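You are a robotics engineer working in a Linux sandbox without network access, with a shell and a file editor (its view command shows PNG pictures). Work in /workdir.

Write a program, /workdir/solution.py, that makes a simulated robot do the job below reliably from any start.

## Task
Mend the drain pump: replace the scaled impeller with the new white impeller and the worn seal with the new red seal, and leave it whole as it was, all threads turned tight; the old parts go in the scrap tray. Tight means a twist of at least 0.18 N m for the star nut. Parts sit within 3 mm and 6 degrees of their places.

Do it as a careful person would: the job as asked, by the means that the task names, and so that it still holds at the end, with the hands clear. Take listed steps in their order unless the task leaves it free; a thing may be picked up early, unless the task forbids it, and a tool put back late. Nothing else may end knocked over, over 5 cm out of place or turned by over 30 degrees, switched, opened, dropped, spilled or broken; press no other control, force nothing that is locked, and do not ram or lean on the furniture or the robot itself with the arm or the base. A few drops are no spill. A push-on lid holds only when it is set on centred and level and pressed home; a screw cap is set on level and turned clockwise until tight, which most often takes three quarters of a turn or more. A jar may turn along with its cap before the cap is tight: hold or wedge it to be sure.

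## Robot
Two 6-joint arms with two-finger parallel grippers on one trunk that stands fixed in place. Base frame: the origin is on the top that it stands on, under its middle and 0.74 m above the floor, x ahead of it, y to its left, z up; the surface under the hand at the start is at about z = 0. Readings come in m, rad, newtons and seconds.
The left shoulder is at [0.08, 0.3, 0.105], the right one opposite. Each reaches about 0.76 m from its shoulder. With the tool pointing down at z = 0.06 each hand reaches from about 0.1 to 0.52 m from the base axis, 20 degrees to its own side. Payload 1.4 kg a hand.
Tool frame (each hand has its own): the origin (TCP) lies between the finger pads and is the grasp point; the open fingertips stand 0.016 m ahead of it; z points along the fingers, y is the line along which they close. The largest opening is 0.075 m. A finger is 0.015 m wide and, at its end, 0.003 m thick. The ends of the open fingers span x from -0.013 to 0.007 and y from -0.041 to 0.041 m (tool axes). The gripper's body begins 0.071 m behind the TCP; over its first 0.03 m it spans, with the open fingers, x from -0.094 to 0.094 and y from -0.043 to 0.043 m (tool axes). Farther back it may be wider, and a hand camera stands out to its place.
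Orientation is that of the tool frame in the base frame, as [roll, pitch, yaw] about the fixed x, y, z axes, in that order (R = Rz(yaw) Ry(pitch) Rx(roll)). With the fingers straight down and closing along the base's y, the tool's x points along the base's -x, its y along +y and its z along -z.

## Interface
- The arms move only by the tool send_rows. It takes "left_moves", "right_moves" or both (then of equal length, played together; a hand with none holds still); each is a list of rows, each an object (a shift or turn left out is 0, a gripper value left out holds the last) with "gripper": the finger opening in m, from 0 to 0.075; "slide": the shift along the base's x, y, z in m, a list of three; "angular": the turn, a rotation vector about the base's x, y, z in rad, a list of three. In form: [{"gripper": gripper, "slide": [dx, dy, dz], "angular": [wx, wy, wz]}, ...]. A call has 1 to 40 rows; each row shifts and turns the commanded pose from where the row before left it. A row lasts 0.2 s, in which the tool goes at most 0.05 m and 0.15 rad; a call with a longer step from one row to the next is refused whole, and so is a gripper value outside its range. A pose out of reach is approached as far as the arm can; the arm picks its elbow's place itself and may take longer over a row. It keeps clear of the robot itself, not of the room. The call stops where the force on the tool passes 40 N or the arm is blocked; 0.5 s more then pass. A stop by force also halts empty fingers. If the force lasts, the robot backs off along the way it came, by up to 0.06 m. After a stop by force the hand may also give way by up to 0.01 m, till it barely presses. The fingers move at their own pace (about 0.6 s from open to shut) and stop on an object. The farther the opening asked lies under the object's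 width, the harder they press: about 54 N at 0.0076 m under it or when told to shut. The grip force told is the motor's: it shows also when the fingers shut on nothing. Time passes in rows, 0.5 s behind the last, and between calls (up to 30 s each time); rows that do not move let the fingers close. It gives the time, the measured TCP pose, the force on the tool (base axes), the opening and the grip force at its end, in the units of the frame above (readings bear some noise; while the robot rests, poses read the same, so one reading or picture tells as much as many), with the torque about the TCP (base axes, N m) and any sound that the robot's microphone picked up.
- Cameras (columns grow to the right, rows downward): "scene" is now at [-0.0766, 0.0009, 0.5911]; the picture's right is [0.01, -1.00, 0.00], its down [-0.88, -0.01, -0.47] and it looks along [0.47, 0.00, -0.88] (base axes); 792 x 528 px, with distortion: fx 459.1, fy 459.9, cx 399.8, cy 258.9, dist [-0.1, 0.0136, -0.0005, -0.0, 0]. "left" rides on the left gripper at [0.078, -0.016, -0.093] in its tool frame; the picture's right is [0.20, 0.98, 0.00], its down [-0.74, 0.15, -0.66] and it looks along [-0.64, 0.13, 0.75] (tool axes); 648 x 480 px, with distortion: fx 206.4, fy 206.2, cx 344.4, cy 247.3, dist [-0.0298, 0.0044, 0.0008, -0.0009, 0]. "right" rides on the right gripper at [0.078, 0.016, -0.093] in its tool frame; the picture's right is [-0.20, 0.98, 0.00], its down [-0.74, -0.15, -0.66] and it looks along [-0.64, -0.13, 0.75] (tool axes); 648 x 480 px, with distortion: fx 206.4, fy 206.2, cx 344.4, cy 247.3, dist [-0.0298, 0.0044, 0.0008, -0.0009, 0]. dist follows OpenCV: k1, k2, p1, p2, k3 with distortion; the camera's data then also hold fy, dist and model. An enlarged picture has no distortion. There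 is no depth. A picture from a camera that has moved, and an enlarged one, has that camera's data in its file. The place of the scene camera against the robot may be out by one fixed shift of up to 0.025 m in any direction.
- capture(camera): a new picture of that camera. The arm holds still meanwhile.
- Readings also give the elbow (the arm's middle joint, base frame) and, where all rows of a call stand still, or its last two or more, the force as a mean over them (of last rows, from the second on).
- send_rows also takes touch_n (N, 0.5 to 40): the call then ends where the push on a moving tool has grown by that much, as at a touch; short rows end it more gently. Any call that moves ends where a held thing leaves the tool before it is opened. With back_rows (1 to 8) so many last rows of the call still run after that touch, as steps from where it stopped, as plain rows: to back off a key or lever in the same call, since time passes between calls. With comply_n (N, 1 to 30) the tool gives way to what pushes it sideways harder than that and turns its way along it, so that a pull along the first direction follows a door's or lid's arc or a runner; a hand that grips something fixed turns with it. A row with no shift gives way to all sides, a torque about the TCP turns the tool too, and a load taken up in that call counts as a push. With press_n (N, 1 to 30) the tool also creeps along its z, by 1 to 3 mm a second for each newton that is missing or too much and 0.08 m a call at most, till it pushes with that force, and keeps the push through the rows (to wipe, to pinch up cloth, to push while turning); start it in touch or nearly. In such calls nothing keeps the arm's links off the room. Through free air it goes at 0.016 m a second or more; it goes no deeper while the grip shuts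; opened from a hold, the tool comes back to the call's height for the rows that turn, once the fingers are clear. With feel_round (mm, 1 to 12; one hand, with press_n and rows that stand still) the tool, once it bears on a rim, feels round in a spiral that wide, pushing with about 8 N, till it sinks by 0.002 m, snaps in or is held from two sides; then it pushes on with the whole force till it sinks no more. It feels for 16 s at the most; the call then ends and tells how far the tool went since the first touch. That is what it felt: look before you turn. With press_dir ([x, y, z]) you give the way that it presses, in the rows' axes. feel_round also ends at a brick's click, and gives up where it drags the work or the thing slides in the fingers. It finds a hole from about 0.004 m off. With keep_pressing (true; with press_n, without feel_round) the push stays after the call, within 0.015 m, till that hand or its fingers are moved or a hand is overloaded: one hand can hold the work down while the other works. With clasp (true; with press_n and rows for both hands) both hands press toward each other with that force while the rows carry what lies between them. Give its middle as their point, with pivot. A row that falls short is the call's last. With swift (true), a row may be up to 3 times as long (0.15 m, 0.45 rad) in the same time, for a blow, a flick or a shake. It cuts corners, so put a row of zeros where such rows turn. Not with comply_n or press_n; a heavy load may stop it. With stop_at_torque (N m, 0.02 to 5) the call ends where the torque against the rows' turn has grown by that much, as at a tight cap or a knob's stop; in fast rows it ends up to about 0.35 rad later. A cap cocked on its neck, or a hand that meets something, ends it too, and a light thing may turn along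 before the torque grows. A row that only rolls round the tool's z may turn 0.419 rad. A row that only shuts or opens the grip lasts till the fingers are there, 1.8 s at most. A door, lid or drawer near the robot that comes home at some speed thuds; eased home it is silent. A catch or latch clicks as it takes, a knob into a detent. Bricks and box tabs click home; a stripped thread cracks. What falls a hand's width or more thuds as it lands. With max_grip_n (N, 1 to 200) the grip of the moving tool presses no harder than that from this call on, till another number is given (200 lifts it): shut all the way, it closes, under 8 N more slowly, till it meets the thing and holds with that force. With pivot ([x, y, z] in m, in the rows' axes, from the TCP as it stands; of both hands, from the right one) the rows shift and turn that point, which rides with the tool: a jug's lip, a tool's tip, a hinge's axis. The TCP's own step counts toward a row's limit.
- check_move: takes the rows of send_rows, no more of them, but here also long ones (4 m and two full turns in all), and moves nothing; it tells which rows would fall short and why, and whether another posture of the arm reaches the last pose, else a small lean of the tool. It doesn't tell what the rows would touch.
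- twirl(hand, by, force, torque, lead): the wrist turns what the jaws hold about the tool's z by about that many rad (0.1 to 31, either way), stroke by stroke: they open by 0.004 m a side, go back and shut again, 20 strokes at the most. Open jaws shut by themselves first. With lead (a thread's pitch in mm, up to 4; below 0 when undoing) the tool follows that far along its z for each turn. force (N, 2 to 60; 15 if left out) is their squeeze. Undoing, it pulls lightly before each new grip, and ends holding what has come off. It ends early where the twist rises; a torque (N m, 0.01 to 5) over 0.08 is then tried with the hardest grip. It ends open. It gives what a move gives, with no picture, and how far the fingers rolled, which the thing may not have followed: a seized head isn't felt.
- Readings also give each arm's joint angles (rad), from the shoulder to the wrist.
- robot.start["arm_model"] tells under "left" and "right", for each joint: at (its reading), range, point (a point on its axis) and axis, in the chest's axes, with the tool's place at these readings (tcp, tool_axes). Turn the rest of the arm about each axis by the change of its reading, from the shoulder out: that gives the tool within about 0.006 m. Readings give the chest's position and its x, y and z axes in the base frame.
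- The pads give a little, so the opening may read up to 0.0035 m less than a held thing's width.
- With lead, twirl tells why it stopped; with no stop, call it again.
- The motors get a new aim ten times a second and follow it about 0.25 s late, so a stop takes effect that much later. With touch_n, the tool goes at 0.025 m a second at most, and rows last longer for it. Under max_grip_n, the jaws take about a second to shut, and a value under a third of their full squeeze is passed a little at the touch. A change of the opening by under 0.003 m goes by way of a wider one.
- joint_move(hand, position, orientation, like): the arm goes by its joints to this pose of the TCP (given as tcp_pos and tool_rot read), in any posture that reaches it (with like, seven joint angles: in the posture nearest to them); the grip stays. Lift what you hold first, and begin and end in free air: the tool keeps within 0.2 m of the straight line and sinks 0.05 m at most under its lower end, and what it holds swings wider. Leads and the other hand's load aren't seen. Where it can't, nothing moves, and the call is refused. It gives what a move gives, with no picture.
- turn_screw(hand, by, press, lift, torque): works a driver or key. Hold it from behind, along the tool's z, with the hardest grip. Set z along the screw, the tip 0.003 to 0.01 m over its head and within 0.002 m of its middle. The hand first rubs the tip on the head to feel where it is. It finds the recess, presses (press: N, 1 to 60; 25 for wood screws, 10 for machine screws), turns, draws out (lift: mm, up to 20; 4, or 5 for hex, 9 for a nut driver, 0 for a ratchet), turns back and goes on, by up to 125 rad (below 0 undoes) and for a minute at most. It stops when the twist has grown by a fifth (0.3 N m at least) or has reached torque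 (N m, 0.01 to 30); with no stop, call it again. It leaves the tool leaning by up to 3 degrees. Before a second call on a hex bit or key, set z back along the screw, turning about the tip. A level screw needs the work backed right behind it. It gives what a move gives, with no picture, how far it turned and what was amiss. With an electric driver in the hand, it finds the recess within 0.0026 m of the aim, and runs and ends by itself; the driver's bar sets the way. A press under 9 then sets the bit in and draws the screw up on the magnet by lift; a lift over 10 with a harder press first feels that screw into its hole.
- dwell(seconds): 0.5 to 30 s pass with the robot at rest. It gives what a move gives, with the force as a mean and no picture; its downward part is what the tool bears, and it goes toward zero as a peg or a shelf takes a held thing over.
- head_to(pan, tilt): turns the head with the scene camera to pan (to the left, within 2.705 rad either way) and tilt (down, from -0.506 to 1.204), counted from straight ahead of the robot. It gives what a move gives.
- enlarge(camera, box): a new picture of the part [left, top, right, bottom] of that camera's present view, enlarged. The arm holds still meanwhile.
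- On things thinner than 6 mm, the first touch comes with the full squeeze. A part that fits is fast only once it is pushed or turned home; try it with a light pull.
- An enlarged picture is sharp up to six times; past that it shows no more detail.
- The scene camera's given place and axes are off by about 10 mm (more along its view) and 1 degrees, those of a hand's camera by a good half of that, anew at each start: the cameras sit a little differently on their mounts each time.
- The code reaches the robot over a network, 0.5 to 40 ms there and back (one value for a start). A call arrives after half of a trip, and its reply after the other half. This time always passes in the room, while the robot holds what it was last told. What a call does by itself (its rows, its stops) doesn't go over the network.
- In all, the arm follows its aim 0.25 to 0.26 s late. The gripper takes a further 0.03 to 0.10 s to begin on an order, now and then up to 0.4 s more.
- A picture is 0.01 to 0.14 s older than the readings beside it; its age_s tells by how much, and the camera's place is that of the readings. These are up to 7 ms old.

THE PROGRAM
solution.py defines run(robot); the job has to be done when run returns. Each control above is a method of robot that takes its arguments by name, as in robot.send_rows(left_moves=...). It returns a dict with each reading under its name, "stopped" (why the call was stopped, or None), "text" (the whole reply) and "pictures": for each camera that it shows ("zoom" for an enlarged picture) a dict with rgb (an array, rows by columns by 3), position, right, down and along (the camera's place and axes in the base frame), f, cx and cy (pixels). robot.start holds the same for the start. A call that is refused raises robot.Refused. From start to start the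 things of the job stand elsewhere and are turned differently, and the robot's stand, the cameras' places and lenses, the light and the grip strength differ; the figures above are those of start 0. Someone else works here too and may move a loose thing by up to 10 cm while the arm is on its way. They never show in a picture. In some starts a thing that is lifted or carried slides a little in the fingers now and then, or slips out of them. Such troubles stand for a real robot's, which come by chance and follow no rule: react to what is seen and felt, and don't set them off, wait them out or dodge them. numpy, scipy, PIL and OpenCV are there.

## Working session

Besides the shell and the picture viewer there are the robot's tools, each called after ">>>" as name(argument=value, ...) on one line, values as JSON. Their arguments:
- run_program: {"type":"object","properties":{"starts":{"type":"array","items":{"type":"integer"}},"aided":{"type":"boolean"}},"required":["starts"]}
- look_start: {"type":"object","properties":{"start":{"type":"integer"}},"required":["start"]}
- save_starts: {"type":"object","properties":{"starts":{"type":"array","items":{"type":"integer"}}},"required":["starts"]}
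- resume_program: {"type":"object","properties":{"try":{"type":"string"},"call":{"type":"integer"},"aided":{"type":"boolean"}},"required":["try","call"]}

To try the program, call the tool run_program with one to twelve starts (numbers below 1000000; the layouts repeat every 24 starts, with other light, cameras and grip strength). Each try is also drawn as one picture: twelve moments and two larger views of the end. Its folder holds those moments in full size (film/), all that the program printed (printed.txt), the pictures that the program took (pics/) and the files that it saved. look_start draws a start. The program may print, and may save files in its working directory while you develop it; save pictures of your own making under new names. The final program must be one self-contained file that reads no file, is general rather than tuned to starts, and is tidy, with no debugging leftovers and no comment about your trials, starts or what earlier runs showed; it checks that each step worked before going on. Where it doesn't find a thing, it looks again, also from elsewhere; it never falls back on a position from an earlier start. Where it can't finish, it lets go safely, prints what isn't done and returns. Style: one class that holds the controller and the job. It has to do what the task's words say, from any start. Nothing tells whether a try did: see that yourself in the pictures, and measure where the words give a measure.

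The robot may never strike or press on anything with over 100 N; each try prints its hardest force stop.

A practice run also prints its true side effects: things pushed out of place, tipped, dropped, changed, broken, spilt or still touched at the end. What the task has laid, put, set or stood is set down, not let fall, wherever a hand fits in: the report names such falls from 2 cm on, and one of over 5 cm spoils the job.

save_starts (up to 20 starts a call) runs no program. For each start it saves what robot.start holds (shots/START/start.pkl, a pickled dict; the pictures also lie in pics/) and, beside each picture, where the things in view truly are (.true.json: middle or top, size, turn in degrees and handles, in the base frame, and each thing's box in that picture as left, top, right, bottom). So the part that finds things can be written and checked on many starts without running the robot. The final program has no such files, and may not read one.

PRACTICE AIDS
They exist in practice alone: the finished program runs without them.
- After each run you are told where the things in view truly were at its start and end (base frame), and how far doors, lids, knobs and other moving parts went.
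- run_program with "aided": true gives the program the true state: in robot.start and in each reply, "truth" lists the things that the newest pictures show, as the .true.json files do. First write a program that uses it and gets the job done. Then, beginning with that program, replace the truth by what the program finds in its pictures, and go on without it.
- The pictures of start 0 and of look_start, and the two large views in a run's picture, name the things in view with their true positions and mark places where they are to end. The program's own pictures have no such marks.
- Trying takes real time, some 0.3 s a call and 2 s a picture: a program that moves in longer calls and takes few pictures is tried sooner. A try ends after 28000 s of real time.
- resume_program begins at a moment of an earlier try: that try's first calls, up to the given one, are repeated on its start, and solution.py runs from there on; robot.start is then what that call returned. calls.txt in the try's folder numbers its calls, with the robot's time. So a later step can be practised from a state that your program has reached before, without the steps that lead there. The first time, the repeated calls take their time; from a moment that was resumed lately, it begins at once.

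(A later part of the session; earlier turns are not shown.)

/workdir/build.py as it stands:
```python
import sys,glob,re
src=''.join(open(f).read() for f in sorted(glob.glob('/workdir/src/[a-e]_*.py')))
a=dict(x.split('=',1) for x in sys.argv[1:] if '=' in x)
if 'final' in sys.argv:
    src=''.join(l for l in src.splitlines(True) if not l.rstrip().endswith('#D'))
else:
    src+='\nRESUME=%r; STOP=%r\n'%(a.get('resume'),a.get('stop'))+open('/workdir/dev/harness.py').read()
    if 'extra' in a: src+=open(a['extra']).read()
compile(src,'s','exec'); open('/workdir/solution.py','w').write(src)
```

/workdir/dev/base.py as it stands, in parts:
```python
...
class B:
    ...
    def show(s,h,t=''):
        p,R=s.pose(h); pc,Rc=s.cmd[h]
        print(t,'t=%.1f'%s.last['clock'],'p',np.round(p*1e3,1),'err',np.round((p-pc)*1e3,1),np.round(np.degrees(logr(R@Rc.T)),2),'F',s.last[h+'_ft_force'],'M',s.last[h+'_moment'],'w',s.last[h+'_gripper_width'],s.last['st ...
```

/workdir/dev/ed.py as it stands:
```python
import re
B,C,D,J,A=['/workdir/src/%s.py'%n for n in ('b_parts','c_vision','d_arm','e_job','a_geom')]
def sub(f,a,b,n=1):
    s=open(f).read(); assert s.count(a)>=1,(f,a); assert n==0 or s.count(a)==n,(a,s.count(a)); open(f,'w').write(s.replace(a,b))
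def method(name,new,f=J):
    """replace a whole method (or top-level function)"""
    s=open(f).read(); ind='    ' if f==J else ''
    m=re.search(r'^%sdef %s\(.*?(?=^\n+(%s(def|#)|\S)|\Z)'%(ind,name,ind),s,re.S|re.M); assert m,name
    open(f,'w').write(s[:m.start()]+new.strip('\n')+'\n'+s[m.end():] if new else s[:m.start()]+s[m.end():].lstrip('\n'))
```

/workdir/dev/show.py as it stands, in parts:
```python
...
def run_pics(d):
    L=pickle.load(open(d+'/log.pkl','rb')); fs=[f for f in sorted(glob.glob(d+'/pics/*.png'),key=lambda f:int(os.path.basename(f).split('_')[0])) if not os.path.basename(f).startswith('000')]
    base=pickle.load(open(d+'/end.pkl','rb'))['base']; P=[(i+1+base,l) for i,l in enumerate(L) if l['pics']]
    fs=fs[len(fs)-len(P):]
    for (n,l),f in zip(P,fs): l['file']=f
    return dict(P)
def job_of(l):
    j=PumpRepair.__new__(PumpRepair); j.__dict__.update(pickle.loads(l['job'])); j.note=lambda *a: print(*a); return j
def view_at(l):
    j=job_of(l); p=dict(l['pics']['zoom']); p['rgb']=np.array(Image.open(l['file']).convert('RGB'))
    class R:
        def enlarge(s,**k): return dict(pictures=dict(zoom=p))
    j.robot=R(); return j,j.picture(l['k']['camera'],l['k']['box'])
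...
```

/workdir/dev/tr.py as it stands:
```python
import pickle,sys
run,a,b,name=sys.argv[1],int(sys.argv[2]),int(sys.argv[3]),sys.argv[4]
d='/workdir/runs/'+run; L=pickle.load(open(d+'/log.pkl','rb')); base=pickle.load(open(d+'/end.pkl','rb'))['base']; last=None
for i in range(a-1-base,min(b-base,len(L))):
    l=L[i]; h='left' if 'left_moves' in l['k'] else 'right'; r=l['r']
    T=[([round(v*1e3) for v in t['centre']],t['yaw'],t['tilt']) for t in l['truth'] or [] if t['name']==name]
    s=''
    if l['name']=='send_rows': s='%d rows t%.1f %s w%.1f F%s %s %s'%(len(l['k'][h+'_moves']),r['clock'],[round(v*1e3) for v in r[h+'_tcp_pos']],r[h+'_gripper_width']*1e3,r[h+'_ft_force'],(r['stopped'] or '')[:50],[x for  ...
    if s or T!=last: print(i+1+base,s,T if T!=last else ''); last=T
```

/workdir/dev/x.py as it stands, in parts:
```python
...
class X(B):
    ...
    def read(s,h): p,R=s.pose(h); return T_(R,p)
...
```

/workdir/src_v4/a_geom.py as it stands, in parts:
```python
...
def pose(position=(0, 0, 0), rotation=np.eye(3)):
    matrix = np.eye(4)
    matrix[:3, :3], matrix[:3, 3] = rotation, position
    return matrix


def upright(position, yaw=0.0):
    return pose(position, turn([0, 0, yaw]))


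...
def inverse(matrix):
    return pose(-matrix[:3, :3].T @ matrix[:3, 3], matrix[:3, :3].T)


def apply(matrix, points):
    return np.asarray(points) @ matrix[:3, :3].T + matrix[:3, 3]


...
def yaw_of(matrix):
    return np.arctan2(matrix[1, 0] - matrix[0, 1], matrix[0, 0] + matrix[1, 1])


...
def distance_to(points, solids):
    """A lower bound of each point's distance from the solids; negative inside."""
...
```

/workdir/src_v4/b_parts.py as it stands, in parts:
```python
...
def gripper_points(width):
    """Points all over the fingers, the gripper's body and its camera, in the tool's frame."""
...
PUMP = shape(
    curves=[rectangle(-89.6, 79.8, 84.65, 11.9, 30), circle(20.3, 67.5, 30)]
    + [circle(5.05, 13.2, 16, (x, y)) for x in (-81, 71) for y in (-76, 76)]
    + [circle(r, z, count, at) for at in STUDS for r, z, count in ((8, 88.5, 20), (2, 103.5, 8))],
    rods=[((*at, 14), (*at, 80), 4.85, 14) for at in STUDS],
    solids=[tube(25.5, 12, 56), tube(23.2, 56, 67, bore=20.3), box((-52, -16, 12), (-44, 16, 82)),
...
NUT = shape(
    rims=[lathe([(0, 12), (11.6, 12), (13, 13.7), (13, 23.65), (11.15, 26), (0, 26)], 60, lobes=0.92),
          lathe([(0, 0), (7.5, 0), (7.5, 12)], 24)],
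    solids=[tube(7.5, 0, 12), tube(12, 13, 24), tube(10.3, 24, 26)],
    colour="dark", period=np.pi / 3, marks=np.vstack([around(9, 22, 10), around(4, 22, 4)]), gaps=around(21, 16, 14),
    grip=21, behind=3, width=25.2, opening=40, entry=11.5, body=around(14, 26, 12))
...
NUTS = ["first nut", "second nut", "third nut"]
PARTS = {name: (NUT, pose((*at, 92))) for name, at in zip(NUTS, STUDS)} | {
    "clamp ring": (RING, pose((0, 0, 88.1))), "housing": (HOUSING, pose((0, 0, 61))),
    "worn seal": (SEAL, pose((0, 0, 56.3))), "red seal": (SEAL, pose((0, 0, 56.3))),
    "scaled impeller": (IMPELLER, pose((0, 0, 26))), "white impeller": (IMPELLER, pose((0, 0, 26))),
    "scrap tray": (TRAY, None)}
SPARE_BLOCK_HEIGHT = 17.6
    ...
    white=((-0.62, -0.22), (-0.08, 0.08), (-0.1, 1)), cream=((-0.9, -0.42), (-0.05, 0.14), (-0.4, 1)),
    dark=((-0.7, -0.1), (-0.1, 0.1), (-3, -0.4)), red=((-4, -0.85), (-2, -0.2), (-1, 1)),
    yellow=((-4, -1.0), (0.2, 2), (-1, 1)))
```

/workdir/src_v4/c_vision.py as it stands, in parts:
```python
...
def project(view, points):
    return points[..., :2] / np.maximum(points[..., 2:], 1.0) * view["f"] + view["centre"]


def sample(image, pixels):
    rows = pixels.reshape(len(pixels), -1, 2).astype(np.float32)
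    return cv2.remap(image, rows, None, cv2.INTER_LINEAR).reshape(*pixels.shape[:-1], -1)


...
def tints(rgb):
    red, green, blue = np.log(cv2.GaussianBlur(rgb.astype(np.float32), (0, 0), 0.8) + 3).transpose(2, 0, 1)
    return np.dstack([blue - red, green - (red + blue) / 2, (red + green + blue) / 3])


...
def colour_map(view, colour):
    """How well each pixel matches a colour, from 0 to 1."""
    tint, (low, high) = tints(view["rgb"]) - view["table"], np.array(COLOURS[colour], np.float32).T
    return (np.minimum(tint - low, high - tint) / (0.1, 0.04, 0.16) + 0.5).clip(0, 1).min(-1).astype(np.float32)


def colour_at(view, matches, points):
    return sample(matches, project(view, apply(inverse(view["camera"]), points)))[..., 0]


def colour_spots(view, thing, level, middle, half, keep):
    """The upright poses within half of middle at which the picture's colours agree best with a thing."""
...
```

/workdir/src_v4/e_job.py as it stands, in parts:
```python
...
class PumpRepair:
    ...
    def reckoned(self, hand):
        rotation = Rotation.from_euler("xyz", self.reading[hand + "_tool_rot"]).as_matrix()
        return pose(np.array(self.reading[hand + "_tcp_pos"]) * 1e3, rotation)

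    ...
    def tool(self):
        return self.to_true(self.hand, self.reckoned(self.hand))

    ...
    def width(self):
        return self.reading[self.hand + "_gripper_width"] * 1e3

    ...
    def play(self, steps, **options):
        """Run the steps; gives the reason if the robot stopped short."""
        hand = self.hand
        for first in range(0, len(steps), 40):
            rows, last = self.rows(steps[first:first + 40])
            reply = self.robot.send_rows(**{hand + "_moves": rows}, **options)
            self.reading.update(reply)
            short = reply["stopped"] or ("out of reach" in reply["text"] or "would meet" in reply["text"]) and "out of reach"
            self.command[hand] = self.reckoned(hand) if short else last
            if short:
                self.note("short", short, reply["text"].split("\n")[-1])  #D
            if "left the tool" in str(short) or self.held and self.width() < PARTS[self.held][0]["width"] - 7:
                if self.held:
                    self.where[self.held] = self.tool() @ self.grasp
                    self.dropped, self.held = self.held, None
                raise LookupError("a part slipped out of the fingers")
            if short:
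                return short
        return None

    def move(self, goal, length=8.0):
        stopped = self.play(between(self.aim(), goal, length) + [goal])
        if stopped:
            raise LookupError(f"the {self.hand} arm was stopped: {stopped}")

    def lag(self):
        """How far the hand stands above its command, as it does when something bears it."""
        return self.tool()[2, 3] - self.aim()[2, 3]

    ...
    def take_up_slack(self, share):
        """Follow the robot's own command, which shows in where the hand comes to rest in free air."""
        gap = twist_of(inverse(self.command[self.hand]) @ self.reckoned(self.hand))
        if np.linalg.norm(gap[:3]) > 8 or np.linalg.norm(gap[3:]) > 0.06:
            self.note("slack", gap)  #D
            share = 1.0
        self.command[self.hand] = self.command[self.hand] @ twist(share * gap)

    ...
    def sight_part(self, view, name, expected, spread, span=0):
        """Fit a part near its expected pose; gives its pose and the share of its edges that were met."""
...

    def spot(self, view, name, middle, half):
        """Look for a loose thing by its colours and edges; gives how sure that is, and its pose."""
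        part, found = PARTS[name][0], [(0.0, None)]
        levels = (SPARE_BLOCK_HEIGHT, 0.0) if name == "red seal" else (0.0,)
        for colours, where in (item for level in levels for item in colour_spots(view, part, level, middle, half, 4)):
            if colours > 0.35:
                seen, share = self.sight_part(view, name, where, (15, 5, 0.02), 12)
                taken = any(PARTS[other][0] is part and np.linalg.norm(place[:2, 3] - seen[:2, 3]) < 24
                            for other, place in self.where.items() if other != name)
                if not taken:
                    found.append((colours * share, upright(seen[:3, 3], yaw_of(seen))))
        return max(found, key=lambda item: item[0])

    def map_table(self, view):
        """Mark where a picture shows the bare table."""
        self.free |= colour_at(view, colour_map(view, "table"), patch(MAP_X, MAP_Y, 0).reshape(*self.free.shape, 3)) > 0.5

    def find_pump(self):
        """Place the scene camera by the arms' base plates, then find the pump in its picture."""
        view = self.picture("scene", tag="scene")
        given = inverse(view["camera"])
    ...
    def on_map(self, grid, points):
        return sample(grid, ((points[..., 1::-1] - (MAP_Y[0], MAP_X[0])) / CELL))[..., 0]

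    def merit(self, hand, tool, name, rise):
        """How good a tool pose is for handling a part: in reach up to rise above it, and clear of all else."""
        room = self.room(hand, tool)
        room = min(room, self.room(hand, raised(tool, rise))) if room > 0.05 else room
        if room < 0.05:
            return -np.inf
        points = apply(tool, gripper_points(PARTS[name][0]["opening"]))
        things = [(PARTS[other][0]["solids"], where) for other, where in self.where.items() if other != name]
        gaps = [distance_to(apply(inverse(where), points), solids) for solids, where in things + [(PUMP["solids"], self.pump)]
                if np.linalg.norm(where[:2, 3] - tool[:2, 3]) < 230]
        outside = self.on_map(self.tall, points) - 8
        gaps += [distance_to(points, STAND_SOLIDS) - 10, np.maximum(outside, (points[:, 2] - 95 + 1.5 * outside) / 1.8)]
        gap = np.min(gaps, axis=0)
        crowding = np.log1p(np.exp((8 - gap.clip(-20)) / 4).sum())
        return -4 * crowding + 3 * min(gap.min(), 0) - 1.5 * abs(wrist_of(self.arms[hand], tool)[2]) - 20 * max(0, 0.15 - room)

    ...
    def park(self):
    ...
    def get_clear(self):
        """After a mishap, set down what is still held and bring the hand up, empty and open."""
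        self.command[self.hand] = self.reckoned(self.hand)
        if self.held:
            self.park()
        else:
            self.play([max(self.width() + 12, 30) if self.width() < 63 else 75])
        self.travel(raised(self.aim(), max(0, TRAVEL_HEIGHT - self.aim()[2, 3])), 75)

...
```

```bash
cd /workdir; grep -h "relocate" runs/01[56]_*/out.txt | sed -e 's/^[0-9/]* relocate //' | awk '{n=$1" "$2; if($1=="housing"){n=$1; m=$2} else m=$3; if (n ~ /nut/) n="nut"; a[n]=a[n] sprintf(" %.2f", m)} END {for (k in a) print k":"a[k]}'; echo; grep -h " plan " runs/01[56]_*/out.txt | sed -e 's/^[0-9/]* plan //' -e 's/ \(left\|right\) /:/' -e 's/ \[.*//' -e 's/^[a-z]* nut/nut/' | awk -F: '{a[$1]=a[$1]" "$2} END {for (k in a) print k":"a[k]}'; nproc; free -g
```

```text
clamp ring: 0.79 0.74 0.82 0.78 0.81 0.80 0.76 0.70 0.82 0.73 0.79 0.81 0.82 0.79 0.81 0.79
red seal: 0.82 0.85 0.80 0.69 0.80 0.78 0.80 0.69 0.77 0.73 0.63 0.58 0.81 0.74 0.87
white impeller: 0.63 0.63 0.73 0.80 0.75 0.84 0.78 0.86 0.68 0.75 0.77 0.74 0.80 0.74 0.73
nut: 0.92 0.94 0.84 0.87 0.97 0.96 0.91 0.92 0.97 0.96 0.95 0.95 0.89 0.97 0.93 0.98 0.98 0.91 0.78 0.92 0.95 0.98 0.96 0.84 0.89 0.98 0.94 0.96 0.71 0.86 0.95 0.98 0.97 0.72 0.43 0.34 0.41 0.52 0.29 0.51 0.87 0.98 0.98 0.78 0.91 0.90 0.95 0.78 0.96 0.92
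scrap tray: 0.82 0.64 0.74 0.91 0.66 0.71 0.74 0.72 0.85 0.75 0.81 0.83 0.88 0.88 0.90 0.81 0.80 0.91 0.75 0.85 0.77 0.56 0.60 0.73 0.86 0.89 0.78 0.81 0.76
housing: 0.84 0.78 0.90 0.79 0.87 0.90 0.89 0.80 0.78 0.88 0.88 0.81 0.89 0.84 0.86

clamp ring: -15.3 -15.6 -17.4 -17.8 -14.9 -14.9 -14.4 -15.8 -14.6 -14.7 -15.4 -14.5 -15.2 -14.5 -16.6 -17.3 -14.6 -14.7 -14.7 -15.5 -15.9 -13.7 -15.1 -13.9 -14.1 -14.6 -15.3 -14.5 -14.8 -14.2 -14.7
red seal: -22.4 -25.3 -16.8 -19.4 -19.9 -18.4 -20.4 -19.9 -19.1 -25.6 -17.6 -18.7 -16.8 -16.6 -18.6
white impeller: -27.5 -22.4 -20.5 -16.2 -17.3 -19.0 -17.2 -20.1 -24.4 -18.5 -15.1 -15.1 -18.6 -15.8 -15.1
nut: -1.8 -0.3 -3.9 -0.6 -0.0 -0.7 -1.9 -1.9 -1.3 -4.2 -1.9 -1.9 -0.6 -1.6 -0.0 -0.9 -0.3 -0.4 -3.0 -1.4 -0.6 -1.1 -2.3 -0.0 -0.6 -0.8 -3.1 -2.2 -2.9 -4.5 -0.4 -2.3 -1.3 -2.4 -2.0 -55.5 -2.2 -53.9 -2.1 -2.6 -0.6 -1.9 -0.3 -1.1 -0.2 -1.7 -0.2 -1.9 -0.1 -0.3
scaled impeller: -16.5 -15.9 -19.2 -19.2 -15.2 -15.2 -17.2 -15.8 -15.2 -17.6 -15.2 -21.5 -21.3 -18.9 -15.1
worn seal: -44.0 -44.0 -37.9 -40.8 -49.7 -46.8 -49.7 -46.8 -43.0 -41.6 -40.4 -44.7 -40.3 -46.9 -46.7 -39.1 -48.0 -40.4 -40.3
housing: -5.3 -8.0 -7.0 -10.5 -4.7 -6.1 -4.3 -4.6 -4.5 -4.8 -10.0 -4.6 -7.5 -4.4 -6.1 -10.1 -4.5 -4.8 -6.5 -5.5 -6.0 -4.2 -6.4 -4.2 -7.7 -4.5 -5.9 -4.4 -4.9 -4.2 -5.5
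2
               total        used        free      shared  buff/cache   available
Mem:               3           0           3           0           0           3
Swap:              0           0           0
```

```bash
cd /workdir; cat > /tmp/t2.py <<'E'
import sys
__name__='x'; sys.argv=['x','016_start15']; exec(open('/workdir/dev/show.py').read())
np.set_printoptions(suppress=True, precision=2, linewidth=200)
for d in sorted(glob.glob('/workdir/runs/01[56]_*')):
    P=run_pics(d)
    for n,l in P.items():
        if l['tag']!='spot' or not l['truth']: continue
        j=job_of(l)
        if j.held: continue
        nuts=[k for k in NUTS if k not in j.fitted and np.linalg.norm(j.where[k][:2,3]-j.tool()[:2,3])<25]
        if not nuts: continue
        j,v=view_at(l); old=j.where[nuts[0]]
        s,sh=j.sight_part(v,nuts[0],old,(15,5,0.02),12)
        if sh<0.7: continue
        t=tints(v['rgb'])-v['table']
        m=sample(t,project(v,apply(inverse(v['camera'])@s,NUT['marks']))); g=sample(t,project(v,apply(inverse(v['camera'])@s,NUT['gaps'])))
        cm=colour_map(v,'dark')
        print(os.path.basename(d),n,'sh %.2f'%sh,'marks',np.median(m[:,0],0),m[:,0].std(0),'gaps',np.median(g[:,0],0),g[:,0].min(0),'%.2f %.2f'%(colour_at(v,cm,apply(s,NUT['marks'])).mean(),colour_at(v,cm,apply(s,NUT['gaps'])).mean()))
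        break
E
python3 /tmp/t2.py
```

```text
015_start10 480 sh 0.94 marks -0.42722103 0.035944864 gaps 0.0021528075 -0.045109294 1.00 0.00
015_start2 650 sh 0.89 marks -0.40474945 0.016515493 gaps 0.039198853 0.011650965 1.00 0.00
015_start23 479 sh 0.98 marks -0.48055142 0.036328748 gaps -0.009087567 -0.038169175 1.00 0.00
015_start3 492 sh 0.97 marks -0.39285135 0.018924447 gaps 0.031247485 0.023285571 1.00 0.00
015_start5 487 sh 1.00 marks -0.410214 0.029162116 gaps 0.01534484 -0.033761997 1.00 0.00
015_start6 492 sh 0.91 marks -0.4842877 0.0152635295 gaps -0.02277501 -0.10764949 1.00 0.09
016_start11 481 sh 1.00 marks -0.43117 0.023762096 gaps 0.008760085 -0.010509534 1.00 0.00
016_start12 493 sh 0.87 marks -0.44788647 0.03940299 gaps 0.025363728 -0.038685635 1.00 0.00
016_start13 472 sh 1.00 marks -0.47631133 0.034807976 gaps 0.00030339696 -0.065660246 1.00 0.02
016_start14 488 sh 0.97 marks -0.4373331 0.03928727 gaps 0.010528836 -0.04842809 1.00 0.00
016_start15 471 sh 0.87 marks -0.5353725 0.043565366 gaps -0.025382038 -0.11894699 1.00 0.13
016_start4 462 sh 0.99 marks -0.51573396 0.041643146 gaps -0.024685366 -0.096788764 1.00 0.04
016_start8 461 sh 0.93 marks -0.45938602 0.028261507 gaps 0.003475238 -0.019788444 1.00 0.00
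016_start9 460 sh 0.83 marks -0.39347884 0.02786245 gaps 0.0006736489 -0.08145135 1.00 0.04
```

```bash
cd /workdir; grep -l "slipped" runs/*/out.txt; grep -h -B2 -A6 "slipped" runs/01[3-6]*/out.txt | grep -v "pump q" | cut -c1-220; grep -h "held q" runs/01[56]*/out.txt | python3 -c "
import sys,re
for l in sys.stdin:
    v=[float(x) for x in re.findall(r'-?\d+\.\d*',l.split('moved')[1])]
    if max(abs(v[0]),abs(v[1]),abs(v[2]))>4.5 or max(abs(v[3]),abs(v[4]))>4: print(l.strip())
" | head -40
```

```text
runs/015_start23/out.txt
runs/016_start12/out.txt
282/477 short stopped in row 10 (right hand): the held thing left the tool; the commanded pose is now the measured one stopped in row 10 (right hand): the held thing left the tool; the commanded pose is now the measured 
282/477 MISHAP LookupError('the scaled impeller slipped out of the fingers') 
285/481 fallen on seat 0.81 (np.float64(1.286080249306331), np.float64(-0.2755135171176164), np.float64(0.010948202862717263))
286/481 plan scaled impeller right -19.2 [ 0.  0.  0.]
293/492 held q0.85 moved [-0.   0.5  1.   1.4 -0.4  0.1]
--
445/695 held q0.90 moved [-0.7  0.4  0.3  0.8  1.2  0.1]
447/698 short stopped in row 8 (left hand): the held thing left the tool; the commanded pose is now the measured one stopped in row 8 (left hand): the held thing left the tool; the commanded pose is now the measured one
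447/698 MISHAP LookupError('a part slipped out of the fingers') 
450/701 relocate clamp ring 0.8172368 [  -3.3    6.4 -155.9]
451/701 plan clamp ring left -14.7 [ 0.  0.  0.]
453/707 relocate clamp ring 0.7338032 [ 1.2 -1.3  1. ]
455/710 standing q0.91 [ 0.2  0.   0.7  0.9  1.2 -0. ]
457/713 standing q0.85 [-0.5  0.6 -0.4  0.8  1.1  0.1]
460/717 held q0.89 moved [-0.7 -0.2  0.6  0.8  1.1  0.2]
59/132 held q0.92 moved [-5.6 -0.1  0.7 -0.6  0.9 -6.1]
121/246 held q0.82 moved [-5.6 -0.1  0.2 -0.2  1.  45.2]
62/135 held q0.95 moved [-1.2  0.4 -5.9  1.5  0.1 16. ]
406/626 held q0.40 moved [  0.7  -3.  -12.2  -1.4  -1.2  -0.9]
409/632 held q0.86 moved [  3.    0.2 -14.8   0.3  -3.2  -0.2]
62/134 held q0.84 moved [-5.1  0.1  2.4 -0.   1.  37.7]
117/236 held q0.74 moved [-5.9 -0.1  5.5 -1.4  1.2  0.3]
387/597 held q0.79 moved [ 0.2  1.1  0.8  8.3 -3.3  0.1]
394/606 held q0.97 moved [-0.  -0.7  0.5 -8.2  3.3  0.1]
173/348 held q0.84 moved [-1.9 -0.1 -6.2  0.2  0.5 25.4]
189/365 held q0.83 moved [-5.1 -0.4 -5.5 -0.7  2.5 32.8]
135/265 held q0.87 moved [-4.7 -0.  -0.1 -0.5  0.1 44.8]
312/536 held q0.88 moved [-1.1  1.2 -5.   1.   1.1 -3. ]
```

```bash
cd /workdir; python3 dev/tr.py 016_start12 440 452 "clamp ring"; python3 dev/tr.py 015_start23 278 286 "scaled impeller"; python3 - <<'E'
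import pickle
L=pickle.load(open('/workdir/runs/016_start12/log.pkl','rb'))
print(L[446]['r']['text'])
print([ [round(x*1e3) for x in r.get('slide',[0,0,0])] for r in L[446]['k']['left_moves']])
L=pickle.load(open('/workdir/runs/015_start23/log.pkl','rb'))
print(L[281]['r']['text'])
E
grep -n "held q0.40" -B8 -A12 runs/01[56]*/out.txt | grep -v "pump q" | cut -c1-200; ls runs/016_start12
```

```text
440  [([61, 607, 9], 44.0, 0)]
441 5 rows t690.8 [69, 598, 27] w64.0 F[0.5, -1.1, 1.8]   
443 1 rows t693.0 [69, 599, 27] w48.8 F[0.5, 3.4, 1.1]   [([60, 607, 9], 44.0, 0)]
444 9 rows t695.3 [69, 597, 50] w48.8 F[0.3, 0.0, -0.4]   [([60, 607, 32], 44.0, 1)]
447 39 rows t697.6 [71, 595, 181] w19.5 F[-0.3, 1.6, -0.6] stopped in row 8 (left hand): the held thing left   [([60, 611, 9], 44.0, 0)]
448 1 rows t698.6 [71, 593, 180] w31.6 F[-0.1, 0.6, -0.5]   
449 7 rows t700.7 [71, 594, 184] w74.9 F[0.4, -0.8, -0.1]   
452 11 rows t707.3 [68, 601, 98] w64.0 F[0.2, 0.0, 0.3]   
278 5 rows t471.9 [192, -156, 93] w25.6 F[-1.1, -1.9, -1.7]   [([185, -150, 53], -90.0, 0)]
280 2 rows t472.9 [191, -155, 90] w25.6 F[-0.4, 0.9, -0.1]   
281 1 rows t474.4 [191, -155, 89] w11.2 F[1.2, 0.2, -0.1]   
282 11 rows t476.9 [192, -155, 120] w0.0 F[-0.5, -0.5, 0.4] stopped in row 10 (right hand): the held thing lef  [([185, -150, 53], -98.0, 0)]
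283 1 rows t477.8 [192, -155, 120] w30.0 F[0.5, -0.7, 0.1]   
284 9 rows t480.6 [192, -154, 184] w75.0 F[-0.1, -0.7, -0.5]   
clock: 697.6
left_tcp_pos: [0.0706, 0.595, 0.1813]
left_tool_rot: [-3.115, 0.094, -1.633]
left_ft_force: [-0.3, 1.6, -0.6]
left_moment: [-0.03, 0.02, 0.0]
left_gripper_width: 0.0195
left_gripper_force: 0.1
left_joint angles: [-1.546, 0.197, 0.0, 1.37, 1.482, 1.539, -0.038]
left_elbow: [0.062, 0.3719, 0.3642]
right_tcp_pos: [0.2002, -0.5165, 0.193]
right_tool_rot: [-3.117, 0.346, 2.232]
right_ft_force: [0.2, -0.4, -0.1]
right_moment: [0.0, -0.02, 0.03]
right_gripper_width: 0.0749
right_gripper_force: 0.1
right_joint angles: [-0.984, -0.173, 0.0, 1.707, 1.26, 1.571, -0.07]
right_elbow: [0.046, -0.2789, 0.365]
left joints allow a turn about the tool's z of: [2.094, -2.094]
chest position: [-0.0002, -0.0, 0.1051]
chest axes: [[1.0, 0.0, 0.0], [0.0, 1.0, 0.0], [0.0, 0.0, 1.0]]
head pan, tilt: [0.349, 0.97]
stopped in row 8 (left hand): the held thing left the tool; the commanded pose is now the measured one
[[0, 0, 21], [0, 0, 21], [0, 0, 21], [0, 0, 21], [0, 0, 21], [0, 0, 21], [7, -25, 0], [7, -25, 0], [7, -25, 0], [8, -16, 0], [12, -2, 0], [15, -4, 0], [20, -7, 0], [13, -7, 0], [13, -7, 0], [16, -12, 0], [16, -12, 0], [17, -20, 0], [17, -20, 0], [9, -19, 0], [9, -19, 0], [9, -19, 0], [3, -21, 0], [3, -21, 0], [3, -21, 0], [-4, -27, 0], [-4, -27, 0], [-8, -19, 0], [-8, -19, 0], [-8, -13, 0], [-8, -13, 0], [-14, -17, 0], [-12, -12, 0], [-18, 2, 0], [0, 0, 0], [0, 0, -14], [0, 0, -14], [0, 0, 0], [0, 0, 0]]
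clock: 476.9
left_tcp_pos: [0.1949, 0.5099, 0.1845]
left_tool_rot: [3.141, 0.25, -2.14]
left_ft_force: [0.2, -0.1, 0.7]
left_moment: [-0.01, -0.02, 0.01]
left_gripper_width: 0.075
left_gripper_force: 0.0
left_joint angles: [-0.998, -0.122, 0.0, 1.688, 1.325, 1.573, 0.003]
left_elbow: [0.053, 0.29, 0.367]
right_tcp_pos: [0.1916, -0.1548, 0.1196]
right_tool_rot: [-3.097, 0.173, -2.191]
right_ft_force: [-0.5, -0.5, 0.4]
right_moment: [-0.01, -0.01, 0.01]
right_gripper_width: 0.0
right_gripper_force: 0.2
right_joint angles: [0.878, -0.288, 0.0, 2.077, 1.176, 1.602, -0.073]
right_elbow: [0.025, -0.3421, 0.3581]
right joints allow a turn about the tool's z of: [2.269, -2.094]
chest position: [0.0, 0.0, 0.1049]
chest axes: [[1.0, 0.0, 0.0], [0.0, 1.0, 0.0], [0.0, 0.0, 1.0]]
head pan, tilt: [-0.328, 1.162]
stopped in row 10 (right hand): the held thing left the tool; the commanded pose is now the measured one
runs/015_start23/out.txt-134-391/594 fitted red seal q0.94 aside 0.8 above 0.0 askew 0.3 TRUE [185, -150, 59] yaw -90.0 tilt 0
runs/015_start23/out.txt-135-391/594 ===== fit the housing
runs/015_start23/out.txt-136-392/594 plan housing right -6.1 [ 0.  0.  0.]
runs/015_start23/out.txt-137-394/604 relocate housing 0.8986965 [-2.1 -3.  -1.3]
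runs/015_start23/out.txt-138-396/609 standing q0.94 [-0.6 -0.1  0.9  0.4 -0.9  0.1]
runs/015_start23/out.txt-139-398/611 standing q0.95 [-1.  -0.   0.1  0.4 -0.9  0.1]
runs/015_start23/out.txt-140-401/616 held q0.94 moved [ 2.2  0.2  0.1  0.3 -0.8 -0.4]
runs/015_start23/out.txt:142:406/626 held q0.40 moved [  0.7  -3.  -12.2  -1.4  -1.2  -0.9]
runs/015_start23/out.txt-143-406/626 line up 22.0 [-2.5 -0.1 29.7 -0.1  0.   0.1]
runs/015_start23/out.txt-145-409/632 held q0.86 moved [  3.    0.2 -14.8   0.3  -3.2  -0.2]
runs/015_start23/out.txt-146-409/632 line up 22.0 [ 2.1 -0.2  6.7  0.  -3.1 -0.3]
runs/015_start23/out.txt-148-412/634 held q0.88 moved [-0.   0.  -0.1 -0.   0.  -0. ]
runs/015_start23/out.txt-149-412/634 line up 22.0 [ 2.2  1.8 20.2  0.5 -0.5 -0.1]
runs/015_start23/out.txt-151-415/635 held q0.87 moved [ 0.  0.  0.  0. -0. -0.]
runs/015_start23/out.txt-152-415/635 line up 22.0 [ 0.4  0.4 21.7  0.1 -0.1 -0.1]
runs/015_start23/out.txt-154-430/645 held q0.91 moved [-0.5 -0.6  1.3 -0.8  0.5  0. ]
calls.txt
cp_0.pkl
cp_139.pkl
cp_16.pkl
cp_209.pkl
cp_232.pkl
cp_256.pkl
cp_278.pkl
cp_303.pkl
cp_357.pkl
cp_394.pkl
cp_435.pkl
cp_490.pkl
cp_562.pkl
cp_636.pkl
cp_705.pkl
cp_718.pkl
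cp_731.pkl
cp_744.pkl
cp_77.pkl
end.pkl
film
film.png
log.pkl
out.txt
pics
printed.txt
solution.py
```

```bash
cd /workdir; cat > /tmp/t3.py <<'E'
import sys
__name__='x'; sys.argv=['x','016_start15']; exec(open('/workdir/dev/show.py').read())
np.set_printoptions(suppress=True, precision=2, linewidth=200)
import collections
out=collections.defaultdict(list)
for d in sorted(glob.glob('/workdir/runs/01[56]_*')):
    L=pickle.load(open(d+'/log.pkl','rb')); E=pickle.load(open(d+'/end.pkl','rb'))
    for i,l in enumerate(L):
        if l['name']=='send_rows' and l['k'].get('max_grip_n'):
            prev=next(x for x in L[i::-1] if x['job']); j=job_of(prev); j.reading.update(l['r']); j.tall=E['tall']
            tool=j.tool()
            name=min([k for k in j.where if k!='scrap tray'],key=lambda k:np.linalg.norm(j.where[k][:3,3]+(0,0,PARTS[k][0]['grip'])-tool[:3,3])+3*abs(PARTS[k][0]['width']-j.width()))
            if 'nut' in name and name in j.fitted: continue
            points = apply(tool, gripper_points(PARTS[name][0]["opening"]))
            things = [(PARTS[o][0]["solids"], w) for o, w in j.where.items() if o != name and o!=j.held]
            g=min(distance_to(apply(inverse(w), points), s).min() for s,w in things+[(PUMP['solids'],j.pump)])
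            out[(name if 'nut' not in name else 'nut',name in j.fitted)].append(round(g,1))
for k,v in out.items(): print(k,sorted(v)[:8])
j=job_of(next(x for x in L if x['job'] and pickle.loads(x['job'])['eye']))
print(np.round(j.arms['left']['range'],2)); print(j.arms['left']['points'], j.arms['left']['axes'])
E
python3 /tmp/t3.py
```

```text
('clamp ring', True) [np.float64(7.5), np.float64(7.6), np.float64(7.9), np.float64(8.1), np.float64(8.2), np.float64(8.2), np.float64(8.4), np.float64(9.1)]
('housing', True) [np.float64(1.8), np.float64(2.1), np.float64(2.3), np.float64(2.3), np.float64(2.3), np.float64(2.4), np.float64(2.4), np.float64(2.4)]
('worn seal', True) [np.float64(3.5), np.float64(4.7), np.float64(4.8), np.float64(4.9), np.float64(5.0), np.float64(5.3), np.float64(5.4), np.float64(5.5)]
('scaled impeller', True) [np.float64(4.4), np.float64(4.5), np.float64(4.5), np.float64(4.7), np.float64(4.7), np.float64(4.9), np.float64(4.9), np.float64(5.0)]
('white impeller', False) [np.float64(27.4), np.float64(29.2), np.float64(29.4), np.float64(30.8), np.float64(33.2), np.float64(33.6), np.float64(33.9), np.float64(34.7)]
('red seal', False) [np.float64(33.2), np.float64(35.2), np.float64(35.8), np.float64(36.4), np.float64(36.5), np.float64(39.0), np.float64(51.5), np.float64(64.4)]
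('housing', False) [np.float64(21.9), np.float64(24.8), np.float64(31.1), np.float64(32.5), np.float64(34.3), np.float64(35.7), np.float64(38.7), np.float64(43.1)]
('clamp ring', False) [np.float64(28.4), np.float64(34.2), np.float64(35.1), np.float64(36.0), np.float64(38.6), np.float64(39.4), np.float64(42.2), np.float64(47.2)]
('nut', False) [np.float64(18.0), np.float64(18.5), np.float64(18.9), np.float64(19.0), np.float64(19.1), np.float64(20.8), np.float64(21.2), np.float64(22.2)]
[[-2.58  3.02]
 [-1.54  2.06]
 [ 0.03  3.05]
 [-1.54  1.54]
 [ 0.03  3.11]
 [-2.06  2.06]]
[[ 59.9 300.1  64.1]
 [ 79.9 299.9 105. ]
 [194.  299.1 343.1]
 [446.1 297.4 351.8]
 [484.4 297.2 277.2]
 [444.4 297.3 242.5]] [[ 0.    0.   -1.  ]
 [ 0.01  1.    0.  ]
 [ 0.01  1.    0.  ]
 [ 0.01  1.    0.  ]
 [ 1.   -0.01 -0.02]
 [ 0.02  0.    1.  ]]
```

```bash
cd /workdir; cat > /tmp/e.py <<'E'
exec(open('/workdir/dev/ed.py').read())
sub(B,'dark=((-0.7, -0.1), (-0.1, 0.1), (-3, -0.4))','dark=((-0.9, -0.22), (-0.12, 0.12), (-3, -0.4))')
method('spot','''
    def spot(self, view, name, middle, half):
        """Look for a loose thing by its colours and edges; gives how sure that is, and its pose."""
        part, found = PARTS[name][0], [(0.0, None)]
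        levels = (SPARE_BLOCK_HEIGHT, 0.0) if name == "red seal" else (0.0,)
        spots = [spot for level in levels for spot in colour_spots(view, part, level, middle, half, 8)]
        spots = sorted((spot for spot in spots if self.has_room(name, spot[1])), key=lambda spot: -spot[0])
        for colours, where in spots[:4 * len(levels)]:
            if colours > 0.35:
                seen, share = self.sight_part(view, name, where, (15, 5, 0.02), 12)
                if self.has_room(name, seen):
                    found.append((colours * share, upright(seen[:3, 3], yaw_of(seen))))
        return max(found, key=lambda item: item[0])

    def has_room(self, name, where):
        """Whether a thing could stand at a place: off the pump, and not where one of its kind is known to be."""
        on_pump = distance_to(apply(inverse(self.pump), [(*where[:2, 3], 6)]), PUMP["solids"])[0] < 0
        return not on_pump and all(np.linalg.norm(place[:2, 3] - where[:2, 3]) > 24 for other, place in self.where.items()
                                   if other != name and PARTS[other][0] is PARTS[name][0])
''')
sub(J,'''        outside = self.on_map(self.tall, points) - 8
''','''        if np.min(gaps, initial=0) < -4:
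            return -np.inf
        outside = self.on_map(self.tall, points) - 8
''')
sub(J,'''            raise LookupError(f"the {self.hand} arm was stopped: {stopped}")
        self.take_up_slack(0.7)
''','''            raise LookupError(f"the {self.hand} arm was stopped: {stopped}")
        if self.lag() > 10 and self.reading[self.hand + "_ft_force"][2] > 8:
            raise LookupError(f"the {self.hand} hand has come down on something")
        self.take_up_slack(0.7)
''')
E
python3 /tmp/e.py; python3 dev/tr.py 016_start15 542 546 "x"; python3 - <<'E'
import sys
__name__='x'; sys.argv=['x','016_start15']; exec(open('/workdir/dev/show.py').read())
np.set_printoptions(suppress=True, precision=2, linewidth=200)
P=run_pics(d)
for n in (540,547,553,561):
    j,v=view_at(P[n]); name='second nut'; old=j.where[name]; m,w=j.spot(v,name,old[:2,3],(140,140)); print(m,w[:3,3])
# pump finding with the new dark colour
for d in sorted(glob.glob('/workdir/runs/01[56]_*')):
    P=run_pics(d); n=min(P); l=P[n]; j,v=view_at(l); j.note=lambda *a: print(os.path.basename(d),*a) if a[0]=='pump' else None
    j.find_pump()
E
```

```text
542 19 rows t806.6 [173, -121, 120] w39.6 F[-6.0, 0.7, 24.1]   []
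546 18 rows t813.0 [213, 3, 64] w40.0 F[-0.6, 0.3, 0.3]   
0.9752255 [211.25   0.96  -6.62]
0.7136927 [211.07  -1.17  -3.48]
0.77387494 [210.61  -0.58  -3.07]
0.91767865 [210.94   0.46  -6.53]
015_start10 pump 0.84189725 [185.53  49.13   2.74   1.08  -1.27   0.17]
015_start2 pump 0.8969957 [185.15 149.47   2.26   0.65  -0.11   0.15]
015_start23 pump 0.87288135 [ 186.12 -150.65   -3.77    0.01    0.16    0.03]
015_start3 pump 0.8279287 [183.89 149.2    4.     0.51  -0.35   0.1 ]
015_start4 pump 0.82520324 [ 184.31 -149.      6.41   -0.19   -0.98   -0.08]
015_start5 pump 0.85874456 [186.23  51.74  -1.66  -0.87  -0.58   0.03]
015_start6 pump 0.77842575 [183.49 -49.83   5.28   0.15  -0.84   0.11]
015_start8 pump 0.8494219 [ 184.98 -150.19   -0.3     0.14   -0.3    -0.02]
016_start11 pump 0.84855783 [185.33  50.97  -2.36  -0.54  -0.07  -0.01]
016_start12 pump 0.8304532 [184.47 149.32  -0.36   0.08   0.58  -0.08]
016_start13 pump 0.8514056 [185.7  -49.71  -4.09  -0.66   0.55  -0.11]
016_start14 pump 0.76797706 [184.34 149.74   2.85  -0.34  -0.38  -0.02]
016_start15 pump 0.7890862 [ 184.92 -149.44    4.03   -0.34   -0.69   -0.17]
016_start4 pump 0.82520324 [ 184.31 -149.      6.41   -0.19   -0.98   -0.08]
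016_start8 pump 0.8494219 [ 184.98 -150.2    -0.31    0.15   -0.3    -0.02]
016_start9 pump 0.8486935 [184.62 149.52   1.68   0.34  -0.02   0.07]
```

```bash
cd /workdir; cat > /tmp/e.py <<'E'
exec(open('/workdir/dev/ed.py').read())
sub(J,'''        self.command[self.hand] = self.reckoned(self.hand)
        if self.held:
            self.park()''','''        if self.held:
            self.park()''')
E
python3 /tmp/e.py; python3 build.py
```

```text
(no output)
```

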